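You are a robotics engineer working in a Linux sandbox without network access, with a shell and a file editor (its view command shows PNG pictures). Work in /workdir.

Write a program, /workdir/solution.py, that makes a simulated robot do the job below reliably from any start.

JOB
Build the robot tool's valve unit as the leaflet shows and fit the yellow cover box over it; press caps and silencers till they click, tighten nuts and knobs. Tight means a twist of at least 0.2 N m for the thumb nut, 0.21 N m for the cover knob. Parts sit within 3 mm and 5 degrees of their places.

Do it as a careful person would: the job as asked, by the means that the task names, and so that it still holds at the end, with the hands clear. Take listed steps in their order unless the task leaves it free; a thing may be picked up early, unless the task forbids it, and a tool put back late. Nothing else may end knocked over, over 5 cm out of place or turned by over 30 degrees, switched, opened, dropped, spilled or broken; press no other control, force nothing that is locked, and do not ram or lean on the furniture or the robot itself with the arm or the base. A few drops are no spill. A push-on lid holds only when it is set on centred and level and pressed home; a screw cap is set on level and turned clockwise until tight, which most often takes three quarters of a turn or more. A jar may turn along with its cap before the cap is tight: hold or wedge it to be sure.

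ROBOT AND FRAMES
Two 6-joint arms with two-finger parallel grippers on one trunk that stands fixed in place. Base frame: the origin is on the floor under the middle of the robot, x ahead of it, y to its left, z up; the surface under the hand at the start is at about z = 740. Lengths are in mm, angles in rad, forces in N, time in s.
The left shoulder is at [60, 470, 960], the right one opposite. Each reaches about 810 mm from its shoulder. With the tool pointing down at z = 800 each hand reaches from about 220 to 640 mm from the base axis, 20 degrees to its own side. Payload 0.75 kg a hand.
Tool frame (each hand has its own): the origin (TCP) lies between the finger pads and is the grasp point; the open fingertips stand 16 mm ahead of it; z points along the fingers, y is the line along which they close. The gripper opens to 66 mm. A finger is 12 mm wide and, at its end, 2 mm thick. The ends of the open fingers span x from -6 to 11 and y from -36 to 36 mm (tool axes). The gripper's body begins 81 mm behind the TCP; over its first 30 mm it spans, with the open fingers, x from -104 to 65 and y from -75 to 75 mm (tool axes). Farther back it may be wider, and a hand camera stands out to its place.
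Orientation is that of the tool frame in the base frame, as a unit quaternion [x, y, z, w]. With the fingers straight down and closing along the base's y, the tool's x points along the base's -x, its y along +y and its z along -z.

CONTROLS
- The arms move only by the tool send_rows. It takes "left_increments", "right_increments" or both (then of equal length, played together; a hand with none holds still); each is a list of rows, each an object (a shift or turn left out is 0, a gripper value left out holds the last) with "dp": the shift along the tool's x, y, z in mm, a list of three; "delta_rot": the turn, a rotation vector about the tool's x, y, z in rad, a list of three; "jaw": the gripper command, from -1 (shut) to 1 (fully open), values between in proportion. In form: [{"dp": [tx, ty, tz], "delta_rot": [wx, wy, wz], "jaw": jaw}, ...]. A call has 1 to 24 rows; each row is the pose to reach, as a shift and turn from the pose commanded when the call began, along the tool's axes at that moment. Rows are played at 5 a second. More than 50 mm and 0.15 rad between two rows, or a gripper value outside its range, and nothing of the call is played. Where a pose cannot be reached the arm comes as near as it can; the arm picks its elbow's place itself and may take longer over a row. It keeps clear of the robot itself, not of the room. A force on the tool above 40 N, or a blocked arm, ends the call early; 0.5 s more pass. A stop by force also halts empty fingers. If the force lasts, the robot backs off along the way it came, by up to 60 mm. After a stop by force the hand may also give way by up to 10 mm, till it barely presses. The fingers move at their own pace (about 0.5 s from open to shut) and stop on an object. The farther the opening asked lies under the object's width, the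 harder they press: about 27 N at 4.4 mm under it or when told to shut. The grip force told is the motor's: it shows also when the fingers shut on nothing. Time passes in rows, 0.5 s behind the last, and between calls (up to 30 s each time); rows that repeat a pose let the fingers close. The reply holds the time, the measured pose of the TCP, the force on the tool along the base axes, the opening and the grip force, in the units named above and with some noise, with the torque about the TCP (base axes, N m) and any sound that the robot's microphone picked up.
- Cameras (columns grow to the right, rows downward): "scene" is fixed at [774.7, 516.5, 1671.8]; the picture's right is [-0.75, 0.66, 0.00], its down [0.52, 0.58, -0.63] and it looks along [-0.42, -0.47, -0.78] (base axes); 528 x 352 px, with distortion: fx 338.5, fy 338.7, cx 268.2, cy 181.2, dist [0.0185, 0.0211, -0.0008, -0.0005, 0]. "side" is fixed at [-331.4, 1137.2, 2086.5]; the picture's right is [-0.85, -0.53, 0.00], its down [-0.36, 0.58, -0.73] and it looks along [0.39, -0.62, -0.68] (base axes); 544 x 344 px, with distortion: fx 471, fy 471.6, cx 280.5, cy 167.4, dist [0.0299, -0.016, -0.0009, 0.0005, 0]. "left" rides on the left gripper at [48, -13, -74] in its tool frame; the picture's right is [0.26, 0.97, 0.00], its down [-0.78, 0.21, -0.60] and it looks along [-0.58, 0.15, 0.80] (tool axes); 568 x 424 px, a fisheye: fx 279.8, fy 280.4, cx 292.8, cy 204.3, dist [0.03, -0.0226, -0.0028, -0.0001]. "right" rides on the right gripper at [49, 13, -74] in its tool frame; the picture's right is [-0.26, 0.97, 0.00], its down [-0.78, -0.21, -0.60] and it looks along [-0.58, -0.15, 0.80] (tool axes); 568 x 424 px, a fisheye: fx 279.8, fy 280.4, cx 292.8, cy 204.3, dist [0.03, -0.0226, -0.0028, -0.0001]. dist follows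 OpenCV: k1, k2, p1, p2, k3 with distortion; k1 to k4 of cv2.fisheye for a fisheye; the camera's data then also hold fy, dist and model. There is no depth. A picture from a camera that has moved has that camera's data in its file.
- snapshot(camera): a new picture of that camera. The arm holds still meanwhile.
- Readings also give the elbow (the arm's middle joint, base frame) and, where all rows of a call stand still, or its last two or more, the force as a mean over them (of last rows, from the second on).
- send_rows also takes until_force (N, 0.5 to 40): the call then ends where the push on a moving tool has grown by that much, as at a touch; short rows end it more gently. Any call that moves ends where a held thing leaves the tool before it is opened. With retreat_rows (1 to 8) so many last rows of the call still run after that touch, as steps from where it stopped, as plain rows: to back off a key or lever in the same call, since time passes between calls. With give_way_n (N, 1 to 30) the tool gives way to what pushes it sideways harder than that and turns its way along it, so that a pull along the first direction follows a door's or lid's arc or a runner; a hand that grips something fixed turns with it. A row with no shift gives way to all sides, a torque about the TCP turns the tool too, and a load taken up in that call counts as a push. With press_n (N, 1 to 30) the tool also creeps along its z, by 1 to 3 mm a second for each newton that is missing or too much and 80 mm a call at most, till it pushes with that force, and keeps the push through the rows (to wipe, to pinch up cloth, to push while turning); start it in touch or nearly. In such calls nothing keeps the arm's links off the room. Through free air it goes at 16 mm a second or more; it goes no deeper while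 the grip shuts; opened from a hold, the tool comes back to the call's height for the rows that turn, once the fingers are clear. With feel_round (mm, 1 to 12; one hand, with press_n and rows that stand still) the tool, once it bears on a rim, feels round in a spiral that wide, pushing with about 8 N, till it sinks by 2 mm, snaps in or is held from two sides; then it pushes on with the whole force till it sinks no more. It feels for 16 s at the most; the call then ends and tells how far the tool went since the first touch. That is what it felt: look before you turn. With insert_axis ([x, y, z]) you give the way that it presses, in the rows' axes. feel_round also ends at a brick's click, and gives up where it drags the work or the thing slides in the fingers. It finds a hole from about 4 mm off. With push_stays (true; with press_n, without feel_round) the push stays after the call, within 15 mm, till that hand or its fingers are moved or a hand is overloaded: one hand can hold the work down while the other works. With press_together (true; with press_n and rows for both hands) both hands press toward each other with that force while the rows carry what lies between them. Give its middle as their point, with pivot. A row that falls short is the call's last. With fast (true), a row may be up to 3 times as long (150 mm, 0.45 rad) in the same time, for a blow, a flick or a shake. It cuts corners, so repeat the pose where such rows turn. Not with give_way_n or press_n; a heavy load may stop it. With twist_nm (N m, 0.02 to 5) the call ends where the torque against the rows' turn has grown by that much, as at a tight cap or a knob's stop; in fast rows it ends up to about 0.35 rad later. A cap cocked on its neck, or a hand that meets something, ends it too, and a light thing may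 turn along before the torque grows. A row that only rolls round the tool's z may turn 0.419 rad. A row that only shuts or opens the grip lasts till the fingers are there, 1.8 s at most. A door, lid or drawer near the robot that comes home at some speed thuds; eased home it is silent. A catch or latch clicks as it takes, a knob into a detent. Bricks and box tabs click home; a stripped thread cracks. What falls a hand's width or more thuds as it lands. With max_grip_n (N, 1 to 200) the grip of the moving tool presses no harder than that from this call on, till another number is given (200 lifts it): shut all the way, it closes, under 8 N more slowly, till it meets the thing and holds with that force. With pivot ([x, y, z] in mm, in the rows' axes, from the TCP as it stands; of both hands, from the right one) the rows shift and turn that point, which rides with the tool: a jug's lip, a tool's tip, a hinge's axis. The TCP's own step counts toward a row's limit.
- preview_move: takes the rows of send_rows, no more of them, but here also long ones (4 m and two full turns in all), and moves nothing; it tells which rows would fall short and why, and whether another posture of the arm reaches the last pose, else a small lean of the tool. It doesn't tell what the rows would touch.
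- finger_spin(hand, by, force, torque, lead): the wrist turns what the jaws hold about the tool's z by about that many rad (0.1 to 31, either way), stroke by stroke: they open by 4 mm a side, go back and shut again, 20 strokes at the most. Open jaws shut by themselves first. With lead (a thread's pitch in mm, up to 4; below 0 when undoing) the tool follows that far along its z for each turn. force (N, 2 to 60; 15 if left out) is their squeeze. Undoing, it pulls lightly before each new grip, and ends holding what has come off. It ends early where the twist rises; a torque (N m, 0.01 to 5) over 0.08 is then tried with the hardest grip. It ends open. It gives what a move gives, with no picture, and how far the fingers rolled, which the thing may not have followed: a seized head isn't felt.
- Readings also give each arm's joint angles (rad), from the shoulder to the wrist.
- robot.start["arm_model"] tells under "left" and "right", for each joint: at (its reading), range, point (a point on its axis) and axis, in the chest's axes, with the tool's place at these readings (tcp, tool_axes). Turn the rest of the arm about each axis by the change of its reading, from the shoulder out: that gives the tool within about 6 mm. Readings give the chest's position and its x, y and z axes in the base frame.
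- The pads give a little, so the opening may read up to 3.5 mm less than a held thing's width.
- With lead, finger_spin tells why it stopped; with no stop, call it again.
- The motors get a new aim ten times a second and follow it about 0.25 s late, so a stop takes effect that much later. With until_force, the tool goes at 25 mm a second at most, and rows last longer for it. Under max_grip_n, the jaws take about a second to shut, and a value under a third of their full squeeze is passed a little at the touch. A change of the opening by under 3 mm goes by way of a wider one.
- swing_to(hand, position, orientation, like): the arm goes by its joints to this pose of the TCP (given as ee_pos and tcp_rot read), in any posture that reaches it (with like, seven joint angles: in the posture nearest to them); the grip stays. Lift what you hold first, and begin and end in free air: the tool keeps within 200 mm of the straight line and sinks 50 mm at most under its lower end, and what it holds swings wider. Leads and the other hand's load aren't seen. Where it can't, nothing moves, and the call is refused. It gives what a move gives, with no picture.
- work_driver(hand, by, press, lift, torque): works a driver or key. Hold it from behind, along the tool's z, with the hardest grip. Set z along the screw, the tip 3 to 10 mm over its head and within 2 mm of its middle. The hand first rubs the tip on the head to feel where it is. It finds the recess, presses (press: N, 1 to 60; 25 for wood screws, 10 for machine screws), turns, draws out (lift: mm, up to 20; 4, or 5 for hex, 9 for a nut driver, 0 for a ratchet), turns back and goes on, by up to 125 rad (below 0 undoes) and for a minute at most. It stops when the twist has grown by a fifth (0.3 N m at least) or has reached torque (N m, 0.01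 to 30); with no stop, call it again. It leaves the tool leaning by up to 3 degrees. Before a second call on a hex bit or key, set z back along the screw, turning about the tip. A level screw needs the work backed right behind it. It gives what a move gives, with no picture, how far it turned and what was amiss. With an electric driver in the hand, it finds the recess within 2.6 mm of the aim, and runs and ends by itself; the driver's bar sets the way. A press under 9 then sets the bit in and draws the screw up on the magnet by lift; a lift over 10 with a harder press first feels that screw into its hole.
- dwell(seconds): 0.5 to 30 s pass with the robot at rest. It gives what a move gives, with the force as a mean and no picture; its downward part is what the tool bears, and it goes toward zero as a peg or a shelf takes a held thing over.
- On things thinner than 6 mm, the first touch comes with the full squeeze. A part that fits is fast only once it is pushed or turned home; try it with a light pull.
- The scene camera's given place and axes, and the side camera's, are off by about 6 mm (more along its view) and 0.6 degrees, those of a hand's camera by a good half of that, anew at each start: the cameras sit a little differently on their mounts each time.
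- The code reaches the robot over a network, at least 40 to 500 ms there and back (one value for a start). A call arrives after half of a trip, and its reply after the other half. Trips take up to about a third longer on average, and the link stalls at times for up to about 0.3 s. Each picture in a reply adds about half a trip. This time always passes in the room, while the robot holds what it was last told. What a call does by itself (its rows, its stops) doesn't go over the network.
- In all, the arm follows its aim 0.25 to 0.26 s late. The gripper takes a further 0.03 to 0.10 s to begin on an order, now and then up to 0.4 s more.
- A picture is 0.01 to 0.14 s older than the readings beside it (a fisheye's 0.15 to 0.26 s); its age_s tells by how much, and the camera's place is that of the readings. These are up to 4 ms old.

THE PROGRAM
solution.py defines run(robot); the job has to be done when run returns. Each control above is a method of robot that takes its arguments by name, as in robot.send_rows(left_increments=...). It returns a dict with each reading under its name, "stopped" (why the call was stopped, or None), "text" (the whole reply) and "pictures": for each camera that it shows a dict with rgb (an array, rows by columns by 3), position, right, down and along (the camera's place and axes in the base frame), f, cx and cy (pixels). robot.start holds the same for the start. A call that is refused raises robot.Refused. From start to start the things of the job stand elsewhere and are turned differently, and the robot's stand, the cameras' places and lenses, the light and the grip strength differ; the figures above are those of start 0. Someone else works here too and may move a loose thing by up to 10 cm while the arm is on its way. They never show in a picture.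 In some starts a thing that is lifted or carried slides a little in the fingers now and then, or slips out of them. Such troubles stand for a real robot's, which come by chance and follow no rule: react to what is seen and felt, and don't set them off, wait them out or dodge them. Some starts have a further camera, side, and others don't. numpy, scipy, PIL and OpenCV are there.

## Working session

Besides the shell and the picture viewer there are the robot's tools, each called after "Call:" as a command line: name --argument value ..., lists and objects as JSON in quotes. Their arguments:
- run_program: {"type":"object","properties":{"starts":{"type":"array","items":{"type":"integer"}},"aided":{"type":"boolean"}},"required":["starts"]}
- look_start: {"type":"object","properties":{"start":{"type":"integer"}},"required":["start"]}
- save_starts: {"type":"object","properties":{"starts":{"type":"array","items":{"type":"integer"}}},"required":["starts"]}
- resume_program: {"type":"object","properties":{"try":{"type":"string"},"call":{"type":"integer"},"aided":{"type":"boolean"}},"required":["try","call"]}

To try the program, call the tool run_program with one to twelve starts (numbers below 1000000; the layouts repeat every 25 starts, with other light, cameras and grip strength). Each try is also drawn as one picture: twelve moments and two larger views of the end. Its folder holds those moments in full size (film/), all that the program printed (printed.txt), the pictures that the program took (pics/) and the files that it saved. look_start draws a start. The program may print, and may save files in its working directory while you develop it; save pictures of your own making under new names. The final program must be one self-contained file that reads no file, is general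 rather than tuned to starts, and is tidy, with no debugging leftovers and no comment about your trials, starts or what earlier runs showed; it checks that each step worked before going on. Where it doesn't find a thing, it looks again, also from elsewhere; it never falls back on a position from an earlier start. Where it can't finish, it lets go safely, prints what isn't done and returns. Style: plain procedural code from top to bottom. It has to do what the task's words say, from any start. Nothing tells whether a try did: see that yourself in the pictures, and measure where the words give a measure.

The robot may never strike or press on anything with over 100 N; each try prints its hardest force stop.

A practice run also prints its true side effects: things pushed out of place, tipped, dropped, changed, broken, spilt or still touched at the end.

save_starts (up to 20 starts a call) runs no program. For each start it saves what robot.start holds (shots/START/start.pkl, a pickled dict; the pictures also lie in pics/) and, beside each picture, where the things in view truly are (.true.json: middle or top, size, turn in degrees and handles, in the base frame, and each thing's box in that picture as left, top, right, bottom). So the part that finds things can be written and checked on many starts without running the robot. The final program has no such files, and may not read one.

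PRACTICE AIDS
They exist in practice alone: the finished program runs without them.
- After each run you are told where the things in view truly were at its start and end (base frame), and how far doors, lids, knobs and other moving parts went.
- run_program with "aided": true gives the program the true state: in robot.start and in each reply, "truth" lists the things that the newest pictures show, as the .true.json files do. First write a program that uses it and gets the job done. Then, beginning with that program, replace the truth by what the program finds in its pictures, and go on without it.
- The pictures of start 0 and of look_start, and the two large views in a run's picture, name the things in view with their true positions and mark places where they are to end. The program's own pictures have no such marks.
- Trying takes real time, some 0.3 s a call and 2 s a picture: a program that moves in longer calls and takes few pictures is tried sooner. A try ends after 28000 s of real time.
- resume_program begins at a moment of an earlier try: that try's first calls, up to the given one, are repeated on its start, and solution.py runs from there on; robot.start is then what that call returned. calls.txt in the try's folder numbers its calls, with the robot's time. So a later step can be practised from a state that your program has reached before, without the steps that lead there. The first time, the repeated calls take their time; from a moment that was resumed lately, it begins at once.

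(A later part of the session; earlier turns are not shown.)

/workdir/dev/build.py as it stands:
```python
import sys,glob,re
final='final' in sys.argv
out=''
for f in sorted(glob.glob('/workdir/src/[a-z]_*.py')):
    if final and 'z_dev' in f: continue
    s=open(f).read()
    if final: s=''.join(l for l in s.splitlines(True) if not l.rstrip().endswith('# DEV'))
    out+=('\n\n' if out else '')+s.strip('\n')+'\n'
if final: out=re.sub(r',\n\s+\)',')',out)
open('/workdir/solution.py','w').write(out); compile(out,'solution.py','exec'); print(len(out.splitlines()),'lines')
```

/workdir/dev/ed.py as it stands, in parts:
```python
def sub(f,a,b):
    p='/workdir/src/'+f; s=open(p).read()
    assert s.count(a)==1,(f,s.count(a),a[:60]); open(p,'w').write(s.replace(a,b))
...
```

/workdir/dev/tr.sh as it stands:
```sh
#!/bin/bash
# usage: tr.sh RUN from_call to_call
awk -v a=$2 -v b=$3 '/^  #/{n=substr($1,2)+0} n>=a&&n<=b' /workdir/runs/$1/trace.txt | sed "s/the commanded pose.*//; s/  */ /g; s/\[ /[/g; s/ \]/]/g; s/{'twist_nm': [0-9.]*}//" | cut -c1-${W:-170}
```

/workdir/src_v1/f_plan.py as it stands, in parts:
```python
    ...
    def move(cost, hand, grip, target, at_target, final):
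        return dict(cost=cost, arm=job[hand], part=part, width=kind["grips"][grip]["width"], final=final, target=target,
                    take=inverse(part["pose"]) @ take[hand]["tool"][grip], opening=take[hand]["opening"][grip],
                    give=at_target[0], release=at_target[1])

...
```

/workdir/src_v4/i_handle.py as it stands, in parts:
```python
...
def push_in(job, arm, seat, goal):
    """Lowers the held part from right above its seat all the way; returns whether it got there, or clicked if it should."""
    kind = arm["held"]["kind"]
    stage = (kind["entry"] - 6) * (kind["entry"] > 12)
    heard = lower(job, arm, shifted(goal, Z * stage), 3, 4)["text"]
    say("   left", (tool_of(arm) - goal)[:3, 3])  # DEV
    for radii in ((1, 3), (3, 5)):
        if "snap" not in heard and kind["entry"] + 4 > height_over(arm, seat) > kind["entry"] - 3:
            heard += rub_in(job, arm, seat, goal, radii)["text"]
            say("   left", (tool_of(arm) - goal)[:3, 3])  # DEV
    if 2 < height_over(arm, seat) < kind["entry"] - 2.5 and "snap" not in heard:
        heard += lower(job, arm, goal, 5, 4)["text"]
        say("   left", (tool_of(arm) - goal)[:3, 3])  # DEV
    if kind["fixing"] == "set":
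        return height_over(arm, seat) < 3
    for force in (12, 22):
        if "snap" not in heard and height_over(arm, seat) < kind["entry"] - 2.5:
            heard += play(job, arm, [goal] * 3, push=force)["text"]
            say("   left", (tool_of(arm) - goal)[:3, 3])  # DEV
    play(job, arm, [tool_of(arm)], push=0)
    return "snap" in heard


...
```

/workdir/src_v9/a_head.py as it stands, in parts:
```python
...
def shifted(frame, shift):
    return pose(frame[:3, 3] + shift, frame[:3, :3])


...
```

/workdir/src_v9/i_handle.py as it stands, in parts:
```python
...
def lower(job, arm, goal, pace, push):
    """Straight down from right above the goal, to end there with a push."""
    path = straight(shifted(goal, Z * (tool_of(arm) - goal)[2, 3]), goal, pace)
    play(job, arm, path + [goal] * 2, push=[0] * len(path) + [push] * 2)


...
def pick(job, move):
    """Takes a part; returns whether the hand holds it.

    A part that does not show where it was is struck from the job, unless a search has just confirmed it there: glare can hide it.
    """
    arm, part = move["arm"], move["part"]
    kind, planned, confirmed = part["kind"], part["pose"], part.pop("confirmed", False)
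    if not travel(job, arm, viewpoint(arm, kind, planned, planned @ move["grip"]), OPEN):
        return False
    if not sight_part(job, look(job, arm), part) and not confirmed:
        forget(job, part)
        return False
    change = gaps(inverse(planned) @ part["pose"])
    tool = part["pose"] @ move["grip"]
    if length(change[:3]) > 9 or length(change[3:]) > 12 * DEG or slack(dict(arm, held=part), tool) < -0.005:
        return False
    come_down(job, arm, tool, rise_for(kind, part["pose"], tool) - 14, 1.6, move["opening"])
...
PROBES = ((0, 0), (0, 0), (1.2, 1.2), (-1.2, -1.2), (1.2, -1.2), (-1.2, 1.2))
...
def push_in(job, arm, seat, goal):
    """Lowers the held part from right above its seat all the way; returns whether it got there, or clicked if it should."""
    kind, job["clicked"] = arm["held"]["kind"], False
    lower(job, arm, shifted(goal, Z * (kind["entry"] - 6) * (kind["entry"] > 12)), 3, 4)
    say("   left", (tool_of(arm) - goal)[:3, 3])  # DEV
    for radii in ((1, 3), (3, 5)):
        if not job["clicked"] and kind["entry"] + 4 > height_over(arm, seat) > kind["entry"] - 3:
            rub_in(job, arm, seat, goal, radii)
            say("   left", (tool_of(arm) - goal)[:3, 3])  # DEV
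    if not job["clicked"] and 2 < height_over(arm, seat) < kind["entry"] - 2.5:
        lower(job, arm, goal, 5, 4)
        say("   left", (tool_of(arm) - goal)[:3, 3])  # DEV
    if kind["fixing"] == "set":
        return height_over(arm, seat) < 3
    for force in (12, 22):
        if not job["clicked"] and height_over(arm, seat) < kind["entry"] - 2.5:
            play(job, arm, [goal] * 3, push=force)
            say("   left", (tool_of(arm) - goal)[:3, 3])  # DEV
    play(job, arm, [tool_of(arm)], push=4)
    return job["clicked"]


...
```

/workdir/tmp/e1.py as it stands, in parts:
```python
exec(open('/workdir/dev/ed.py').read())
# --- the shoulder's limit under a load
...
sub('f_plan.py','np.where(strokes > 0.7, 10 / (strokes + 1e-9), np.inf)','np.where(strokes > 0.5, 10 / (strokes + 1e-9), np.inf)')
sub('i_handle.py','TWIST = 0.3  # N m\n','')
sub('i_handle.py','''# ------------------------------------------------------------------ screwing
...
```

```bash
cd /workdir; cat > tmp/e.py <<'EOF'
exec(open('dev/ed.py').read())
sub('i_handle.py','''    kind, job["clicked"] = arm["held"]["kind"], False
    lower(job, arm, shifted(goal, Z * (kind["entry"] - 6) * (kind["entry"] > 12)), 3, 4)
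''','''    kind = arm["held"]["kind"]
    if not job["clicked"]:
        lower(job, arm, shifted(goal, Z * (kind["entry"] - 6) * (kind["entry"] > 12)), 3, 4)
''')
sub('i_handle.py','''    arm, part = move["arm"], move["part"]
    kind = part["kind"]
    for probe in PROBES:
        above''','''    arm, part = move["arm"], move["part"]
    kind, job["clicked"] = part["kind"], False
    for probe in PROBES:
        above''')
EOF
python tmp/e.py; python dev/build.py; W=200 dev/tr.sh 037_start713 700 760 | grep -v "fit knob\|support" | cut -c1-150 | head -90
```

```text
2189 lines
 #700 t=1231 r 6 put/come_down [271.1 -38.1 891.3] off [0.7 -0.1 0.3] 0.4 deg F [0. 1. 1.] Tz 0.04 w 11.4 g 31.3 
 #701 t=1232 r 4 put/lower [270.5 -38. 885.8] off [0. -0. -0.1] 0.1 deg F [-4. -8. 4.] Tz -0.04 w 11.4 g 30.6 
 #702 t=1234 r 1 put/let_go/set_fingers [270.4 -37.9 885.8] off [0. 0.1 -0.1] 0.1 deg F [-2. -2. -0.] Tz -0.02 w 27.3 g 0.1 
 #703 t=1235 r 4 let_go/rise [270.4 -37.6 919.1] off [-0. 0.3 -2.9] 0.5 deg F [0. 1. -8.] Tz 0.02 w 27.3 g 0.0 
== plan cover left cost 6.2 final w 11 tilt 33>33 [270. -40. 740.] [494. 103. 752.] 27.0 21.0 stroke 0
 #704 t=1240 r 22 travel/travel [289.8 -498.1 1010.8] off [-0.2 1.9 0.8] 0.4 deg F [9. -1. 2.] Tz 0.01 w 27.3 g 0.2 
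 #705 t=1245 l 18 pick/travel [287. 92.9 1059.4] off [-0.6 0.4 4.4] 0.6 deg F [-6. 8. -4.] Tz -0.09 w 66.2 g 0.1 
 #706 picture 72 left
 fit cover 0.96 217 [1.08 -1.17 0.7 0.09 0.05 0.16] [0.18 0.71 0.54 0.24 0.22 0.17]
 fit cover 0.96 217 [1.08 -1.17 0.7 0.09 0.05 0.16] [0.18 0.71 0.54 0.24 0.22 0.17]
 fit cover 0.96 best
 #707 t=1250 l 24 pick/come_down [270.3 -41. 981.6] off [0. 0.5 73.9] 0.3 deg F [2. -2. 5.] Tz 0.0 w 27.2 g 0.1 
 #708 t=1252 l 8 pick/come_down [269.8 -42.2 904.8] off [-0.5 -0.7 -2.9] 0.5 deg F [0. -2. 5.] Tz -0.06 w 27.2 g 0.1 
 #709 t=1254 l 4 pick/come_down [271.4 -41.7 907.3] off [1.2 -0.2 -0.4] 0.1 deg F [1. -2. 5.] Tz -0.03 w 27.2 g 0.0 
 #710 t=1255 l 3 make_move/pick [271.1 -42.4 886.2] off [0.8 -0.9 -0.5] 0.2 deg F [0. -2. 5.] Tz -0.07 w 27.2 g 0.1 
 #711 t=1256 l 1 ke_move/pick/set_fingers [270.6 -42.3 885.] off [0.4 -0.8 -1.7] 0.2 deg F [2. -3. 7.] Tz -0.02 w 11.4 g 30.8 
 #712 t=1257 l 3 pick/rise [271. -41.9 911.5] off [0.4 0.5 -3.5] 0.2 deg F [1. -3. -15.] Tz 0.06 w 11.4 g 31.1 
 #713 t=1261 l 19 put/travel [494.3 106.4 1048.4] off [1. 4.2 1.5] 0.9 deg F [16. -10. 1.] Tz -0.12 w 11.4 g 30.8 
 #714 picture 73 left
 fit cover 0.81 154 [-0.12 1.1 0.19 -0.12 -0.64 0.16] [0.46 0.13 0.27 0.1 0.18 0.14]
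 #715 t=1266 r 19 <genexpr>/travel [320.9 -86.1 960.9] off [-2.6 1.5 6.5] 0.6 deg F [-5. -7. 1.] Tz -0.08 w 65.9 g 0.1 
 #716 picture 74 right
 fit cover 0.82 221 [-0.6 1.59 0.01 -0.37 -0.38 0.17] [0.53 0.45 0.3 0.2 0.16 0.22]
 fixture 0.78 494 [0.77 0.79 0.3 0.01 -0.12 0.02] [0.98 0.76 1.12 0.15 0.17 0.13]
 miss 4.1 height 150.9
 #717 t=1270 l 16 seat_cover/come_down [490.6 102.7 928.5] off [-2.2 -0.7 10.] 0.8 deg F [1. -1. 1.] Tz -0.14 w 11.4 g 31.1 
 #718 t=1271 l 4 seat_cover/come_down [494.7 105. 923.8] off [1.9 1.6 5.3] 0.7 deg F [1. 0. 1.] Tz -0.14 w 11.4 g 30.8 
 #719 t=1273 l 4 seat_cover/come_down [493.8 104.1 921.4] off [1. 0.7 2.9] 0.3 deg F [1. -1. 0.] Tz -0.15 w 11.4 g 31.4 
 #720 t=1274 l 4 seat_cover/come_down [492.3 104.4 918.8] off [-0.5 1. 0.3] 0.3 deg F [4. -1. -1.] Tz -0.16 w 11.4 g 31.0 
 #721 t=1276 l 4 seat_cover/come_down [492. 103.3 919.5] off [-0.7 -0.1 1.] 0.3 deg F [1. 0. 1.] Tz -0.12 w 11.4 g 31.3 
 #722 picture 75 right
 fit cover 0.78 257 [-1.73 2.6 -0.84 -0.21 -0.41 0.28] [0.57 0.42 0.29 0.21 0.25 0.24]
 fixture 0.78 266 [0.44 0.63 -0.13 -0. -0.1 0.01] [1.12 0.95 1.28 0.18 0.2 0.14]
 miss 1.4 height 24.0
 #723 t=1277 l 4 seat_cover/come_down [491.4 103. 916.6] off [-0.4 -0.8 0.2] 0.1 deg F [-2. 1. -1.] Tz -0.03 w 11.4 g 31.0 
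 #724 t=1278 l 4 seat_cover/come_down [492.9 103.7 915.9] off [1.1 -0.1 -0.6] 0.3 deg F [2. 0. 0.] Tz -0.14 w 11.4 g 30.9 
 #725 t=1280 l 4 seat_cover/come_down [491.3 104.2 912.9] off [-0.5 0.4 -3.5] 0.2 deg F [-3. 1. -2.] Tz 0.06 w 11.4 g 31.4 
 #726 t=1281 l 4 seat_cover/come_down [492. 103.6 916.1] off [0.3 -0.2 -0.3] 0.3 deg F [3. -2. -1.] Tz -0.11 w 11.4 g 30.8 
 #727 t=1284 l 9 seat_cover/lower [491.9 103. 898.7] off [0.1 -0.7 3.2] 0.3 deg F [2. 1. 10.] Tz -0.15 w 11.4 g 31.3 
 #728 picture 76 right
 fit cover 0.73 233 [-0.97 1.65 -0.04 0.11 -1.01 0.19] [0.67 0.44 0.33 0.21 0.28 0.23]
 fixture 0.90 237 [0.72 0.68 0.18 -0. -0.08 -0.03] [1.18 0.92 1.3 0.17 0.2 0.15]
 height 1.7 gap 3.2
 #729 t=1285 l 3 seat_cover/rise [494. 104.2 916.6] off [2.1 1.2 -6.3] 0.9 deg F [3. -1. -14.] Tz 0.16 w 11.4 g 31.3 
 #730 picture 77 right
 fit cover 0.81 259 [-0.56 0.95 1.58 -0.15 -0.77 0.17] [0.57 0.41 0.31 0.2 0.26 0.23]
 fixture 0.79 260 [0.5 0.67 0.23 -0.01 -0.09 -0.02] [1.12 0.93 1.27 0.17 0.19 0.15]
 miss 1.1 height 17.9
 #731 t=1287 l 4 seat_cover/come_down [492.7 102.8 917.1] off [-0.2 -1. -2.7] 0.2 deg F [6. -4. -1.] Tz -0.17 w 11.4 g 30.9 
 #732 t=1288 l 4 seat_cover/come_down [493.9 104.7 916.3] off [1. 0.9 -3.5] 0.1 deg F [6. -3. -2.] Tz -0.12 w 11.4 g 30.8 
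 #733 t=1290 l 4 seat_cover/come_down [491.2 103.7 917.1] off [-1.7 -0.1 -2.7] 0.5 deg F [7. -5. -2.] Tz -0.18 w 11.4 g 31.5 
 #734 t=1291 l 4 seat_cover/come_down [492.2 106.4 919.9] off [-0.7 2.6 0.1] 0.1 deg F [6. -4. -2.] Tz -0.2 w 11.4 g 30.6 
 #735 t=1292 l 4 seat_cover/come_down [491. 103.1 921.2] off [-1.9 -0.7 1.4] 0.3 deg F [3. -2. 0.] Tz -0.14 w 11.4 g 30.5 
 #736 t=1295 l 10 seat_cover/lower [493.6 104.7 899.8] off [0.7 1. 1.1] 0.2 deg F [4. -3. 5.] Tz -0.13 w 11.4 g 30.8 
 #737 picture 78 right
 fit cover 0.76 230 [-0.87 1.7 -0.06 -0.46 -0.68 0.11] [0.65 0.42 0.31 0.21 0.26 0.23]
 fixture 0.89 237 [0.55 0.67 0.32 -0.01 -0.08 -0.02] [1.14 0.93 1.25 0.17 0.2 0.15]
 height 2.7 gap 3.2
 #738 t=1296 l 2 seat_cover/rise [495.4 103.4 919.6] off [1.7 -1.3 -3.5] 0.2 deg F [2. -2. -14.] Tz 0.12 w 11.4 g 30.6 
 #739 picture 79 right
 fit cover 0.78 257 [0.01 1.18 2.02 -0.53 -1.13 0.37] [0.59 0.44 0.31 0.21 0.27 0.23]
 fixture 0.77 266 [0.51 0.71 0.31 -0. -0.08 -0.03] [1.14 0.93 1.27 0.17 0.19 0.14]
 miss 4.5 height 20.2
 #740 t=1298 l 4 seat_cover/come_down [494.3 103.5 920.3] off [0.5 -1.1 -0.1] 0.2 deg F [5. -4. -1.] Tz -0.13 w 11.4 g 31.0 
 #741 t=1299 l 4 seat_cover/come_down [493.9 103.8 921.7] off [0.1 -0.9 1.3] 0.3 deg F [5. -3. -2.] Tz -0.13 w 11.4 g 31.3 
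 #742 t=1300 l 4 seat_cover/come_down [494.3 104.2 920.5] off [0.5 -0.4 0.1] 0.2 deg F [6. -3. -1.] Tz -0.18 w 11.4 g 30.6 
 #743 picture 80 right
 fit cover 0.77 244 [-0.92 1.78 -0.19 -0.67 -1. 0.32] [0.61 0.45 0.33 0.22 0.26 0.23]
 fixture 0.77 267 [0.47 0.63 0.27 -0.01 -0.09 -0.01] [1.13 0.93 1.25 0.17 0.19 0.15]
 miss 2.3 height 23.5
 #744 t=1302 l 4 seat_cover/come_down [495.4 103.2 921.8] off [1.7 -1.2 3.8] 0.4 deg F [1. 1. -1.] Tz -0.13 w 11.4 g 31.4 
 #745 t=1303 l 4 seat_cover/come_down [493.8 103.9 919.3] off [0.1 -0.5 1.3] 0.1 deg F [-2. 1. -0.] Tz -0.12 w 11.4 g 30.8 
 #746 t=1306 l 10 seat_cover/lower [493.3 104.6 896.9] off [-0.4 0.2 -0.1] 0.4 deg F [-2. 1. 2.] Tz -0.04 w 11.4 g 31.1 
 #747 picture 81 right
 fit cover 0.79 238 [-0.93 1.89 -0.11 -0.52 -1.33 0.21] [0.67 0.45 0.32 0.22 0.26 0.23]
 fixture 0.91 237 [0.61 0.6 0.2 -0.01 -0.11 -0.02] [1.13 0.9 1.26 0.17 0.19 0.15]
 height -0.1 gap 0.3
 #748 t=1307 l 1 put/let_go/set_fingers [493.1 104.5 896.1] off [-0.6 0.1 -0.9] 0.5 deg F [-2. 1. 4.] Tz 0.09 w 21.3 g 0.1 
 #749 t=1308 l 3 let_go/rise [491.1 106.8 930.3] off [-2. 2.3 -1.2] 0.6 deg F [2. -0. -8.] Tz 0.15 w 21.3 g 0.0 
 #750 picture 82 right
 fixture 0.94 236 [0.58 0.61 0.35 -0.02 -0.09 -0.02] [1.16 0.93 1.27 0.17 0.2 0.15]
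 fit cover 0.80 242 [0.28 1.33 0.08 0. 0.18 -0.26] [0.44 0.52 0.39 0.24 0.26 0.22]
CHECKPOINT 750 cpu 37 real 886
== plan knob left cost 2.3 final w 29 tilt 0>0 [310. 230. 740.] [525. 198. 860.] 45.0 39.0 stroke 300
 #751 t=1313 r 20 travel/travel [291.3 -501. 1008.1] off [1.3 -1. -1.9] 0.7 deg F [9. 0. 0.] Tz -0.03 w 65.9 g 0.1 
 #752 t=1318 l 17 pick/travel [306.9 230.9 794.7] off [-3.1 0.9 -1.8] 0.5 deg F [2. -2. 6.] Tz -0.02 w 66.1 g 0.1 
 #753 picture 83 left
 #754 t=1319 l 5 pick/come_down [306.2 231.1 782.9] off [1. 0.9 -0.3] 0.2 deg F [2. -1. 5.] Tz 0.03 w 44.9 g 0.1 
 #755 t=1320 l 3 make_move/pick [306.5 230.6 763.3] off [1.2 0.4 1.1] 0.2 deg F [2. -1. 4.] Tz -0.05 w 44.9 g 0.0 
 #756 t=1322 l 1 ke_move/pick/set_fingers [305.9 231. 762.4] off [0.7 0.8 0.2] 0.1 deg F [1. -1. 6.] Tz -0.11 w 27.4 g 30.4 
```

Call:
run_program --starts '[724,738,737,743,747,744,731,726,728,742,734,729]'

```text
start 724: the program ran to its end; ended at 2025 s after 982 calls; force stops 0; side effects: none; picture: runs/038_start724/film.png
truly, at the start (base frame, mm): air valve middle [625.0, 158.0, 751.0], turned 67.0 degrees; solenoid coil middle [342.0, 436.0, 752.0], turned -30.0 degrees; air valve middle [390.0, 227.0, 774.0], turned 44.0 degrees; solenoid coil middle [382.0, 364.0, 752.0], turned 52.0 degrees; air valve middle [490.0, 466.0, 774.0], turned 150.0 degrees; solenoid coil middle [434.0, 116.0, 752.0], turned 110.0 degrees; blanking block middle [728.0, 346.0, 758.0], turned 43.0 degrees; clamp bar middle [297.0, 252.0, 756.0], turned -91.0 degrees; yellow cover middle [402.0, -393.0, 815.0], turned -2.0 degrees; coil cap middle [240.0, 334.0, 746.0], turned -165.0 degrees; coil cap middle [429.0, 284.0, 746.0], turned 37.0 degrees; coil cap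 middle [349.0, 303.0, 746.0], turned -99.0 degrees; thumb nut middle [255.0, -78.0, 747.0], turned 112.0 degrees; exhaust silencer middle [590.0, 16.0, 759.0], turned 175.0 degrees; cover knob middle [407.0, -247.0, 749.0], turned 21.0 degrees; thumb nut middle [316.0, -245.0, 747.0], turned -8.0 degrees
truly, at the end (base frame, mm): air valve middle [432.0, -98.0, 814.0], turned -90.0 degrees; solenoid coil middle [445.0, -98.0, 828.0], turned -130.0 degrees; air valve middle [432.0, -2.0, 814.0], turned -90.0 degrees; solenoid coil middle [445.0, -34.0, 828.0], turned -39.0 degrees; air valve middle [432.0, -34.0, 814.0], turned -90.0 degrees; solenoid coil middle [446.0, -2.0, 828.0], turned 123.0 degrees; blanking block middle [432.0, -66.0, 798.0], turned 90.0 degrees; clamp bar middle [416.0, -50.0, 820.0], turned -90.0 degrees; yellow cover middle [444.0, -52.0, 827.0], turned -90.0 degrees; coil cap middle [445.0, -98.0, 846.0], turned -87.0 degrees; coil cap middle [445.0, -2.0, 846.0], turned 22.0 degrees; coil cap middle [445.0, -34.0, 846.0], turned -174.0 degrees; exhaust silencer middle [483.0, -18.0, 797.0], turned -154.0 degrees; cover knob middle [475.0, -145.0, 869.0], turned 160.0 degrees; thumb nut middle [416.0, -126.0, 831.0], turned -98.0 degrees; exhaust silencer middle [483.0, -82.0, 797.0], turned -41.0 degrees
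The valve unit is built and covered.

start 738: the program ran to its end; ended at 1893 s after 1061 calls; force stops 0; side effects: none; picture: runs/038_start738/film.png
truly, at the start (base frame, mm): air valve middle [692.0, 478.0, 774.0], turned 8.0 degrees; solenoid coil middle [450.0, 456.0, 752.0], turned 101.0 degrees; air valve middle [643.0, 140.0, 774.0], turned 104.0 degrees; solenoid coil middle [452.0, 381.0, 752.0], turned 28.0 degrees; air valve middle [289.0, 236.0, 774.0], turned 11.0 degrees; solenoid coil middle [316.0, 153.0, 752.0], turned -173.0 degrees; blanking block middle [658.0, 284.0, 758.0], turned 146.0 degrees; clamp bar middle [341.0, 383.0, 756.0], turned -90.0 degrees; yellow cover middle [494.0, -295.0, 815.0], turned -176.0 degrees; coil cap middle [389.0, 443.0, 746.0], turned -73.0 degrees; coil cap middle [302.0, 295.0, 746.0], turned -100.0 degrees; coil cap middle [648.0, 412.0, 746.0], turned 72.0 degrees; thumb nut middle [371.0, -77.0, 747.0], turned -154.0 degrees; exhaust silencer middle [663.0, 221.0, 759.0], turned -137.0 degrees; cover knob middle [619.0, -77.0, 749.0], turned 142.0 degrees; thumb nut middle [486.0, -164.0, 747.0], turned -70.0 degrees
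truly, at the end (base frame, mm): air valve middle [482.0, 116.0, 814.0], turned -90.0 degrees; solenoid coil middle [495.0, 148.0, 828.0], turned 57.0 degrees; air valve middle [482.0, 51.0, 814.0], turned -90.0 degrees; solenoid coil middle [496.0, 115.0, 828.0], turned -32.0 degrees; air valve middle [482.0, 148.0, 814.0], turned -90.0 degrees; solenoid coil middle [494.0, 52.0, 828.0], turned -172.0 degrees; blanking block middle [482.0, 84.0, 798.0], turned 90.0 degrees; clamp bar middle [467.0, 99.0, 820.0], turned 90.0 degrees; yellow cover middle [495.0, 100.0, 827.0], turned -90.0 degrees; coil cap middle [495.0, 148.0, 846.0], turned -103.0 degrees; coil cap middle [495.0, 51.0, 846.0], turned -69.0 degrees; coil cap middle [495.0, 116.0, 846.0], turned 11.0 degrees; thumb nut middle [466.0, 176.0, 831.0], turned -172.0 degrees; exhaust silencer middle [533.0, 68.0, 797.0], turned -152.0 degrees; cover knob middle [525.0, 5.0, 869.0], turned 146.0 degrees; thumb nut middle [466.0, 24.0, 831.0], turned 72.0 degrees
The valve unit is built and covered.

start 737: the program ran to its end; ended at 1709 s after 872 calls; force stops 0; side effects: none; picture: runs/038_start737/film.png
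truly, at the start (base frame, mm): air valve middle [352.0, 563.0, 774.0], turned 82.0 degrees; solenoid coil middle [717.0, 498.0, 752.0], turned -147.0 degrees; air valve middle [622.0, 425.0, 774.0], turned -166.0 degrees; solenoid coil middle [370.0, 458.0, 752.0], turned 142.0 degrees; air valve middle [605.0, 234.0, 774.0], turned 77.0 degrees; solenoid coil middle [298.0, 304.0, 752.0], turned 89.0 degrees; blanking block middle [625.0, 29.0, 758.0], turned 151.0 degrees; clamp bar middle [237.0, 371.0, 756.0], turned -89.0 degrees; yellow cover middle [412.0, -227.0, 815.0], turned 104.0 degrees; coil cap middle [414.0, 300.0, 746.0], turned -45.0 degrees; coil cap middle [274.0, 80.0, 746.0], turned 141.0 degrees; coil cap middle [428.0, 498.0, 746.0], turned -58.0 degrees; thumb nut middle [279.0, -12.0, 747.0], turned 112.0 degrees; exhaust silencer middle [438.0, 351.0, 749.0], turned -81.0 degrees; cover knob middle [549.0, -202.0, 749.0], turned 26.0 degrees; thumb nut middle [273.0, 129.0, 747.0], turned -113.0 degrees
truly, at the end (base frame, mm): air valve middle [432.0, 148.0, 814.0], turned -90.0 degrees; solenoid coil middle [445.0, 52.0, 828.0], turned -151.0 degrees; air valve middle [432.0, 116.0, 814.0], turned -90.0 degrees; solenoid coil middle [446.0, 148.0, 828.0], turned 97.0 degrees; air valve middle [432.0, 52.0, 814.0], turned -90.0 degrees; solenoid coil middle [445.0, 116.0, 828.0], turned 53.0 degrees; blanking block middle [432.0, 84.0, 798.0], turned 90.0 degrees; clamp bar middle [415.0, 100.0, 820.0], turned -90.0 degrees; yellow cover middle [444.0, 100.0, 827.0], turned -90.0 degrees; coil cap middle [445.0, 148.0, 846.0], turned -56.0 degrees; coil cap middle [445.0, 52.0, 846.0], turned -145.0 degrees; coil cap middle [445.0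, 116.0, 846.0], turned -91.0 degrees; thumb nut middle [416.0, 176.0, 831.0], turned -146.0 degrees; exhaust silencer middle [483.0, 68.0, 797.0], turned 49.0 degrees; cover knob middle [475.0, 5.0, 869.0], turned 36.0 degrees; thumb nut middle [416.0, 24.0, 831.0], turned 28.0 degrees
The valve unit is built and covered.

start 743: the program ran to its end; ended at 1971 s after 915 calls; force stops 0; side effects: none; picture: runs/038_start743/film.png
truly, at the start (base frame, mm): air valve middle [498.0, 580.0, 751.0], turned 113.0 degrees; solenoid coil middle [417.0, 511.0, 752.0], turned -24.0 degrees; air valve middle [417.0, 302.0, 774.0], turned 97.0 degrees; solenoid coil middle [428.0, 362.0, 752.0], turned 106.0 degrees; air valve middle [648.0, 274.0, 774.0], turned 161.0 degrees; solenoid coil middle [403.0, 426.0, 752.0], turned -13.0 degrees; blanking block middle [686.0, 415.0, 758.0], turned -157.0 degrees; clamp bar middle [329.0, 351.0, 756.0], turned -92.0 degrees; yellow cover middle [437.0, -313.0, 815.0], turned -134.0 degrees; coil cap middle [640.0, 331.0, 746.0], turned 81.0 degrees; coil cap middle [234.0, 277.0, 746.0], turned -161.0 degrees; coil cap middle [619.0, 140.0, 746.0], turned 72.0 degrees; thumb nut middle [271.0, 216.0, 747.0], turned 68.0 degrees; exhaust silencer middle [562.0, 49.0, 759.0], turned -171.0 degrees; cover knob middle [366.0, -121.0, 749.0], turned -24.0 degrees; thumb nut middle [236.0, 155.0, 747.0], turned -91.0 degrees
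truly, at the end (base frame, mm): air valve middle [432.0, 52.0, 814.0], turned -90.0 degrees; solenoid coil middle [445.0, 52.0, 828.0], turned -23.0 degrees; air valve middle [432.0, 148.0, 814.0], turned -90.0 degrees; solenoid coil middle [445.0, 148.0, 828.0], turned 68.0 degrees; air valve middle [432.0, 116.0, 814.0], turned -90.0 degrees; solenoid coil middle [445.0, 116.0, 828.0], turned -122.0 degrees; blanking block middle [432.0, 84.0, 798.0], turned 90.0 degrees; clamp bar middle [416.0, 100.0, 820.0], turned 90.0 degrees; yellow cover middle [444.0, 101.0, 827.0], turned -90.0 degrees; coil cap middle [445.0, 116.0, 846.0], turned 37.0 degrees; coil cap middle [445.0, 148.0, 846.0], turned -160.0 degrees; coil cap middle [445.0, 52.0, 846.0], turned 57.0 degrees; thumb nut middle [416.0, 176.0, 831.0], turned -170.0 degrees; exhaust silencer middle [483.0, 68.0, 797.0], turned -171.0 degrees; cover knob middle [475.0, 195.0, 869.0], turned -38.0 degrees; thumb nut middle [416.0, 24.0, 831.0], turned 36.0 degrees
The valve unit is built and covered.

start 747: the program ran to its end; ended at 1597 s after 823 calls; force stops 1, the hardest at 40 N; side effects: none; picture: runs/038_start747/film.png
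truly, at the start (base frame, mm): air valve middle [631.0, 124.0, 774.0], turned -179.0 degrees; solenoid coil middle [351.0, 452.0, 752.0], turned 163.0 degrees; air valve middle [433.0, 564.0, 774.0], turned 0.0 degrees; solenoid coil middle [625.0, 567.0, 752.0], turned -8.0 degrees; air valve middle [693.0, 447.0, 774.0], turned 70.0 degrees; solenoid coil middle [274.0, 118.0, 752.0], turned 131.0 degrees; blanking block middle [228.0, 325.0, 758.0], turned -174.0 degrees; clamp bar middle [290.0, 360.0, 756.0], turned -90.0 degrees; yellow cover middle [581.0, -278.0, 815.0], turned 149.0 degrees; coil cap middle [411.0, 271.0, 746.0], turned -88.0 degrees; coil cap middle [438.0, 383.0, 746.0], turned -89.0 degrees; coil cap middle [608.0, 345.0, 746.0], turned 59.0 degrees; thumb nut middle [593.0, -71.0, 747.0], turned 60.0 degrees; exhaust silencer middle [240.0, 454.0, 759.0], turned -15.0 degrees; cover knob middle [334.0, -115.0, 749.0], turned 93.0 degrees; thumb nut middle [596.0, 213.0, 747.0], turned 72.0 degrees
truly, at the end (base frame, mm): air valve middle [432.0, 116.0, 814.0], turned -91.0 degrees; solenoid coil middle [445.0, 148.0, 828.0], turned 114.0 degrees; air valve middle [432.0, 148.0, 814.0], turned -90.0 degrees; solenoid coil middle [445.0, 52.0, 828.0], turned -8.0 degrees; air valve middle [432.0, 52.0, 814.0], turned -90.0 degrees; solenoid coil middle [446.0, 115.0, 828.0], turned 132.0 degrees; blanking block middle [432.0, 84.0, 798.0], turned -90.0 degrees; clamp bar middle [416.0, 101.0, 820.0], turned 90.0 degrees; yellow cover middle [443.0, 101.0, 827.0], turned -90.0 degrees; coil cap middle [445.0, 52.0, 846.0], turned -103.0 degrees; coil cap middle [445.0, 115.0, 846.0], turned -133.0 degrees; coil cap middle [445.0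, 148.0, 846.0], turned 44.0 degrees; thumb nut middle [416.0, 24.0, 831.0], turned 61.0 degrees; exhaust silencer middle [483.0, 132.0, 797.0], turned -45.0 degrees; cover knob middle [475.0, 195.0, 869.0], turned 127.0 degrees; thumb nut middle [416.0, 176.0, 831.0], turned -13.0 degrees
The valve unit is built and covered.

start 744: the program ran to its end; ended at 2069 s after 911 calls; force stops 1, the hardest at 40 N; side effects: none; picture: runs/038_start744/film.png
truly, at the start (base frame, mm): air valve middle [611.0, 200.0, 774.0], turned -65.0 degrees; solenoid coil middle [513.0, 591.0, 752.0], turned 13.0 degrees; air valve middle [310.0, 454.0, 774.0], turned -87.0 degrees; solenoid coil middle [611.0, 263.0, 752.0], turned -24.0 degrees; air valve middle [619.0, 484.0, 774.0], turned -36.0 degrees; solenoid coil middle [431.0, 370.0, 752.0], turned -127.0 degrees; blanking block middle [651.0, 354.0, 758.0], turned -93.0 degrees; clamp bar middle [324.0, 339.0, 756.0], turned -106.0 degrees; yellow cover middle [610.0, -314.0, 815.0], turned 61.0 degrees; coil cap middle [364.0, 488.0, 746.0], turned 75.0 degrees; coil cap middle [418.0, 480.0, 746.0], turned -92.0 degrees; coil cap middle [237.0, -13.0, 746.0], turned 154.0 degrees; thumb nut middle [302.0, -123.0, 747.0], turned 13.0 degrees; exhaust silencer middle [399.0, 533.0, 759.0], turned 47.0 degrees; cover knob middle [575.0, 89.0, 749.0], turned -163.0 degrees; thumb nut middle [512.0, -85.0, 747.0], turned -73.0 degrees
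truly, at the end (base frame, mm): air valve middle [432.0, 52.0, 814.0], turned -90.0 degrees; solenoid coil middle [445.0, 116.0, 828.0], turned -83.0 degrees; air valve middle [432.0, 116.0, 814.0], turned -91.0 degrees; solenoid coil middle [445.0, 52.0, 828.0], turned -9.0 degrees; air valve middle [432.0, 148.0, 814.0], turned -90.0 degrees; solenoid coil middle [445.0, 148.0, 828.0], turned -158.0 degrees; blanking block middle [432.0, 84.0, 798.0], turned -90.0 degrees; clamp bar middle [416.0, 100.0, 820.0], turned 90.0 degrees; yellow cover middle [444.0, 102.0, 827.0], turned -90.0 degrees; coil cap middle [445.0, 116.0, 846.0], turned 15.0 degrees; coil cap middle [445.0, 148.0, 846.0], turned -137.0 degrees; coil cap middle [445.0, 52.0, 846.0], turned -86.0 degrees; thumb nut middle [416.0, 176.0, 831.0], turned -117.0 degrees; exhaust silencer middle [483.0, 132.0, 797.0], turned 2.0 degrees; cover knob middle [475.0, 195.0, 869.0], turned -149.0 degrees; thumb nut middle [416.0, 24.0, 831.0], turned -64.0 degrees
The valve unit is built and covered.

start 731: the program ran to its end; ended at 1709 s after 830 calls; force stops 0; side effects: none; picture: runs/038_start731/film.png
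truly, at the start (base frame, mm): air valve middle [628.0, 277.0, 774.0], turned -44.0 degrees; solenoid coil middle [431.0, 493.0, 752.0], turned -3.0 degrees; air valve middle [339.0, 526.0, 774.0], turned 122.0 degrees; solenoid coil middle [397.0, 293.0, 752.0], turned -112.0 degrees; air valve middle [380.0, 380.0, 774.0], turned 40.0 degrees; solenoid coil middle [271.0, 37.0, 752.0], turned -118.0 degrees; blanking block middle [685.0, 486.0, 758.0], turned 21.0 degrees; clamp bar middle [257.0, 338.0, 756.0], turned -78.0 degrees; yellow cover middle [467.0, -334.0, 815.0], turned -35.0 degrees; coil cap middle [317.0, 363.0, 746.0], turned -83.0 degrees; coil cap middle [443.0, -67.0, 746.0], turned -34.0 degrees; coil cap middle [228.0, 137.0, 746.0], turned 29.0 degrees; thumb nut middle [343.0, -86.0, 747.0], turned 75.0 degrees; exhaust silencer middle [609.0, 357.0, 759.0], turned -46.0 degrees; cover knob middle [264.0, -31.0, 749.0], turned 16.0 degrees; thumb nut middle [584.0, 164.0, 747.0], turned -175.0 degrees
truly, at the end (base frame, mm): air valve middle [432.0, 51.0, 814.0], turned -90.0 degrees; solenoid coil middle [445.0, 116.0, 828.0], turned -64.0 degrees; air valve middle [432.0, 116.0, 814.0], turned -90.0 degrees; solenoid coil middle [446.0, 147.0, 828.0], turned -126.0 degrees; air valve middle [432.0, 148.0, 814.0], turned -90.0 degrees; solenoid coil middle [445.0, 52.0, 828.0], turned 128.0 degrees; blanking block middle [432.0, 84.0, 798.0], turned -90.0 degrees; clamp bar middle [416.0, 100.0, 820.0], turned 90.0 degrees; yellow cover middle [443.0, 101.0, 827.0], turned -90.0 degrees; coil cap middle [445.0, 148.0, 846.0], turned -98.0 degrees; coil cap middle [445.0, 116.0, 846.0], turned 149.0 degrees; thumb nut middle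 [416.0, 24.0, 831.0], turned 27.0 degrees; exhaust silencer middle [483.0, 132.0, 797.0], turned -76.0 degrees; cover knob middle [475.0, 195.0, 869.0], turned 140.0 degrees; thumb nut middle [416.0, 176.0, 831.0], turned -108.0 degrees; exhaust silencer middle [483.0, 68.0, 797.0], turned -15.0 degrees
The valve unit is built and covered.

start 726: the program ran to its end; ended at 1603 s after 839 calls; force stops 0; side effects: none; picture: runs/038_start726/film.png
truly, at the start (base frame, mm): air valve middle [416.0, 479.0, 774.0], turned -70.0 degrees; solenoid coil middle [627.0, 370.0, 752.0], turned -122.0 degrees; air valve middle [408.0, 415.0, 774.0], turned -93.0 degrees; solenoid coil middle [453.0, 351.0, 752.0], turned 12.0 degrees; air valve middle [633.0, 502.0, 774.0], turned 5.0 degrees; solenoid coil middle [610.0, 235.0, 752.0], turned -13.0 degrees; blanking block middle [624.0, 141.0, 758.0], turned -58.0 degrees; clamp bar middle [305.0, 309.0, 756.0], turned -118.0 degrees; yellow cover middle [531.0, -329.0, 815.0], turned -58.0 degrees; coil cap middle [286.0, 157.0, 746.0], turned 48.0 degrees; coil cap middle [416.0, 587.0, 746.0], turned -135.0 degrees; coil cap middle [350.0, 427.0, 746.0], turned 148.0 degrees; thumb nut middle [287.0, -44.0, 747.0], turned -35.0 degrees; exhaust silencer middle [566.0, 6.0, 759.0], turned 102.0 degrees; cover knob middle [439.0, -78.0, 749.0], turned -157.0 degrees; thumb nut middle [273.0, 56.0, 747.0], turned -72.0 degrees
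truly, at the end (base frame, mm): air valve middle [432.0, 148.0, 814.0], turned -90.0 degrees; solenoid coil middle [445.0, 116.0, 828.0], turned 176.0 degrees; air valve middle [432.0, 52.0, 814.0], turned -90.0 degrees; solenoid coil middle [446.0, 148.0, 828.0], turned -20.0 degrees; air valve middle [432.0, 116.0, 814.0], turned -90.0 degrees; solenoid coil middle [445.0, 52.0, 828.0], turned 34.0 degrees; blanking block middle [432.0, 84.0, 798.0], turned -90.0 degrees; clamp bar middle [416.0, 101.0, 820.0], turned 90.0 degrees; yellow cover middle [443.0, 101.0, 827.0], turned -90.0 degrees; coil cap middle [445.0, 52.0, 846.0], turned 63.0 degrees; coil cap middle [445.0, 148.0, 846.0], turned 165.0 degrees; coil cap middle [445.0, 116.0, 846.0], turned 118.0 degrees; thumb nut middle [416.0, 24.0, 831.0], turned 25.0 degrees; exhaust silencer middle [483.0, 68.0, 797.0], turned 146.0 degrees; cover knob middle [475.0, 195.0, 869.0], turned 36.0 degrees; thumb nut middle [416.0, 176.0, 831.0], turned 47.0 degrees
The valve unit is built and covered.

start 728: the program ran to its end; ended at 1625 s after 817 calls; force stops 0; side effects: none; picture: runs/038_start728/film.png
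truly, at the start (base frame, mm): air valve middle [433.0, 296.0, 760.0], turned -169.0 degrees; solenoid coil middle [758.0, 259.0, 752.0], turned 19.0 degrees; air valve middle [619.0, 220.0, 751.0], turned -69.0 degrees; solenoid coil middle [406.0, 268.0, 752.0], turned 13.0 degrees; air valve middle [301.0, 433.0, 774.0], turned 130.0 degrees; solenoid coil middle [584.0, 40.0, 752.0], turned 64.0 degrees; blanking block middle [425.0, 191.0, 758.0], turned -30.0 degrees; clamp bar middle [335.0, 287.0, 756.0], turned -81.0 degrees; yellow cover middle [407.0, -297.0, 815.0], turned 176.0 degrees; coil cap middle [427.0, 395.0, 746.0], turned 16.0 degrees; coil cap middle [243.0, 313.0, 746.0], turned -106.0 degrees; coil cap middle [259.0, 13.0, 746.0], turned -99.0 degrees; thumb nut middle [252.0, -116.0, 747.0], turned 107.0 degrees; exhaust silencer middle [614.0, -48.0, 759.0], turned -122.0 degrees; cover knob middle [512.0, -176.0, 749.0], turned -58.0 degrees; thumb nut middle [618.0, -97.0, 747.0], turned 88.0 degrees
truly, at the end (base frame, mm): air valve middle [432.0, 16.0, 814.0], turned -90.0 degrees; solenoid coil middle [445.0, -48.0, 828.0], turned -41.0 degrees; air valve middle [432.0, -48.0, 814.0], turned -90.0 degrees; solenoid coil middle [445.0, 48.0, 828.0], turned -2.0 degrees; air valve middle [432.0, 48.0, 814.0], turned -90.0 degrees; solenoid coil middle [444.0, 16.0, 828.0], turned 19.0 degrees; blanking block middle [432.0, -16.0, 798.0], turned -90.0 degrees; clamp bar middle [416.0, 0.0, 820.0], turned 90.0 degrees; yellow cover middle [446.0, -1.0, 827.0], turned -90.0 degrees; coil cap middle [445.0, 48.0, 846.0], turned -15.0 degrees; coil cap middle [445.0, -48.0, 846.0], turned 29.0 degrees; coil cap middle [445.0,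 16.0, 846.0], turned -9.0 degrees; thumb nut middle [416.0, 76.0, 831.0], turned -100.0 degrees; exhaust silencer middle [483.0, -32.0, 797.0], turned -152.0 degrees; cover knob middle [475.0, 95.0, 869.0], turned -32.0 degrees; thumb nut middle [416.0, -76.0, 831.0], turned -169.0 degrees
The valve unit is built and covered.

start 742: the program ran to its end; ended at 213 s after 103 calls; force stops 0; side effects: none; picture: runs/038_start742/film.png
truly, at the start (base frame, mm): air valve middle [416.0, 409.0, 774.0], turned 61.0 degrees; solenoid coil middle [354.0, 504.0, 752.0], turned 12.0 degrees; air valve middle [632.0, 259.0, 774.0], turned 16.0 degrees; solenoid coil middle [745.0, 239.0, 752.0], turned 118.0 degrees; air valve middle [475.0, 176.0, 751.0], turned -134.0 degrees; solenoid coil middle [421.0, 255.0, 752.0], turned -162.0 degrees; blanking block middle [276.0, 56.0, 758.0], turned -77.0 degrees; clamp bar middle [254.0, 257.0, 756.0], turned -72.0 degrees; yellow cover middle [419.0, -424.0, 815.0], turned 55.0 degrees; coil cap middle [351.0, 296.0, 746.0], turned 154.0 degrees; coil cap middle [635.0, 452.0, 746.0], turned -147.0 degrees; coil cap middle [601.0, 171.0, 746.0], turned 48.0 degrees; thumb nut middle [612.0, -136.0, 747.0], turned 39.0 degrees; exhaust silencer middle [480.0, 422.0, 764.0], turned -17.0 degrees; cover knob middle [383.0, -170.0, 749.0], turned -108.0 degrees; thumb nut middle [593.0, -14.0, 747.0], turned 105.0 degrees
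truly, at the end (base frame, mm): air valve middle [416.0, 409.0, 774.0], turned 61.0 degrees; solenoid coil middle [354.0, 504.0, 752.0], turned 12.0 degrees; air valve middle [632.0, 259.0, 774.0], turned 16.0 degrees; solenoid coil middle [745.0, 239.0, 752.0], turned 118.0 degrees; air valve middle [245.0, -98.0, 774.0], turned -120.0 degrees; solenoid coil middle [421.0, 255.0, 752.0], turned -162.0 degrees; blanking block middle [276.0, 56.0, 758.0], turned -77.0 degrees; clamp bar middle [254.0, 257.0, 756.0], turned -72.0 degrees; yellow cover middle [419.0, -424.0, 815.0], turned 55.0 degrees; coil cap middle [351.0, 296.0, 746.0], turned 154.0 degrees; coil cap middle [635.0, 452.0, 746.0], turned -147.0 degrees; coil cap middle [601.0, 171.0, 746.0], turned 48.0 degrees; thumb nut middle [612.0, -136.0, 747.0], turned 39.0 degrees; exhaust silencer middle [445.0, 423.0, 749.0], turned -113.0 degrees; cover knob middle [383.0, -170.0, 749.0], turned -108.0 degrees; thumb nut middle [593.0, -14.0, 747.0], turned 105.0 degrees
Not done: silencer, valve, blanking block, clamp bar, thumb nut, coil, cap, cover, knob

start 734: the program ran to its end; ended at 1865 s after 1003 calls; force stops 1, the hardest at 40 N; side effects: none; picture: runs/038_start734/film.png
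truly, at the start (base frame, mm): air valve middle [253.0, 340.0, 774.0], turned 114.0 degrees; solenoid coil middle [416.0, 134.0, 752.0], turned 13.0 degrees; air valve middle [441.0, 197.0, 774.0], turned 15.0 degrees; solenoid coil middle [436.0, 414.0, 752.0], turned -164.0 degrees; air valve middle [429.0, 100.0, 751.0], turned -62.0 degrees; solenoid coil middle [603.0, 36.0, 752.0], turned 86.0 degrees; blanking block middle [378.0, 212.0, 758.0], turned 47.0 degrees; clamp bar middle [285.0, 90.0, 756.0], turned -103.0 degrees; yellow cover middle [420.0, -468.0, 815.0], turned 34.0 degrees; coil cap middle [331.0, 350.0, 746.0], turned -135.0 degrees; coil cap middle [625.0, 103.0, 746.0], turned 112.0 degrees; coil cap middle [585.0, -32.0, 746.0], turned -14.0 degrees; thumb nut middle [297.0, -102.0, 747.0], turned -30.0 degrees; exhaust silencer middle [618.0, 261.0, 759.0], turned 159.0 degrees; cover knob middle [630.0, -88.0, 749.0], turned 64.0 degrees; thumb nut middle [330.0, -307.0, 747.0], turned 127.0 degrees
truly, at the end (base frame, mm): air valve middle [432.0, -148.0, 814.0], turned -90.0 degrees; solenoid coil middle [445.0, -52.0, 828.0], turned 22.0 degrees; air valve middle [432.0, -84.0, 814.0], turned -90.0 degrees; solenoid coil middle [445.0, -84.0, 828.0], turned -51.0 degrees; air valve middle [432.0, -52.0, 814.0], turned -90.0 degrees; solenoid coil middle [445.0, -148.0, 828.0], turned 70.0 degrees; blanking block middle [432.0, -117.0, 798.0], turned 90.0 degrees; clamp bar middle [416.0, -100.0, 820.0], turned -90.0 degrees; yellow cover middle [446.0, -101.0, 827.0], turned -90.0 degrees; coil cap middle [445.0, -52.0, 846.0], turned -120.0 degrees; thumb nut middle [416.0, -176.0, 831.0], turned 90.0 degrees; exhaust silencer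 middle [483.0, -132.0, 797.0], turned 69.0 degrees; cover knob middle [475.0, -195.0, 869.0], turned -122.0 degrees; thumb nut middle [416.0, -24.0, 831.0], turned -125.0 degrees; exhaust silencer middle [483.0, -68.0, 797.0], turned -10.0 degrees; cover knob middle [475.0, -5.0, 869.0], turned -107.0 degrees
The valve unit is built and covered.

start 729: the program ran to its end; ended at 421 s after 194 calls; force stops 0; side effects: none; picture: runs/038_start729/film.png
truly, at the start (base frame, mm): air valve middle [311.0, 398.0, 774.0], turned 161.0 degrees; solenoid coil middle [277.0, 258.0, 752.0], turned 85.0 degrees; air valve middle [725.0, 194.0, 774.0], turned -23.0 degrees; solenoid coil middle [406.0, 504.0, 752.0], turned -8.0 degrees; air valve middle [584.0, 44.0, 751.0], turned 17.0 degrees; solenoid coil middle [600.0, 135.0, 752.0], turned -61.0 degrees; blanking block middle [329.0, 218.0, 758.0], turned -153.0 degrees; clamp bar middle [398.0, 293.0, 756.0], turned -88.0 degrees; yellow cover middle [403.0, -350.0, 815.0], turned 4.0 degrees; coil cap middle [447.0, 170.0, 746.0], turned 157.0 degrees; coil cap middle [291.0, 56.0, 746.0], turned 118.0 degrees; coil cap middle [290.0, -28.0, 746.0], turned -130.0 degrees; thumb nut middle [239.0, -6.0, 747.0], turned 90.0 degrees; exhaust silencer middle [607.0, 253.0, 759.0], turned 179.0 degrees; cover knob middle [446.0, -210.0, 749.0], turned -15.0 degrees; thumb nut middle [614.0, -75.0, 747.0], turned 97.0 degrees
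truly, at the end (base frame, mm): air valve middle [432.0, 48.0, 814.0], turned -90.0 degrees; solenoid coil middle [277.0, 258.0, 752.0], turned 85.0 degrees; air valve middle [666.0, 132.0, 751.0], turned -99.0 degrees; solenoid coil middle [406.0, 504.0, 752.0], turned -8.0 degrees; air valve middle [432.0, 16.0, 814.0], turned -90.0 degrees; solenoid coil middle [600.0, 135.0, 752.0], turned -61.0 degrees; blanking block middle [329.0, 218.0, 758.0], turned -153.0 degrees; clamp bar middle [398.0, 293.0, 756.0], turned -88.0 degrees; yellow cover middle [403.0, -350.0, 815.0], turned 4.0 degrees; coil cap middle [447.0, 170.0, 746.0], turned 157.0 degrees; coil cap middle [291.0, 56.0, 746.0], turned 118.0 degrees; coil cap middle [290.0, -28.0, 746.0], turned -130.0 degrees; thumb nut middle [239.0, -6.0, 747.0], turned 90.0 degrees; exhaust silencer middle [483.0, 32.0, 797.0], turned -166.0 degrees; cover knob middle [446.0, -210.0, 749.0], turned -15.0 degrees; thumb nut middle [614.0, -75.0, 747.0], turned 97.0 degrees
Not done: valve, blanking block, clamp bar, thumb nut, coil, cap, cover, knob
```

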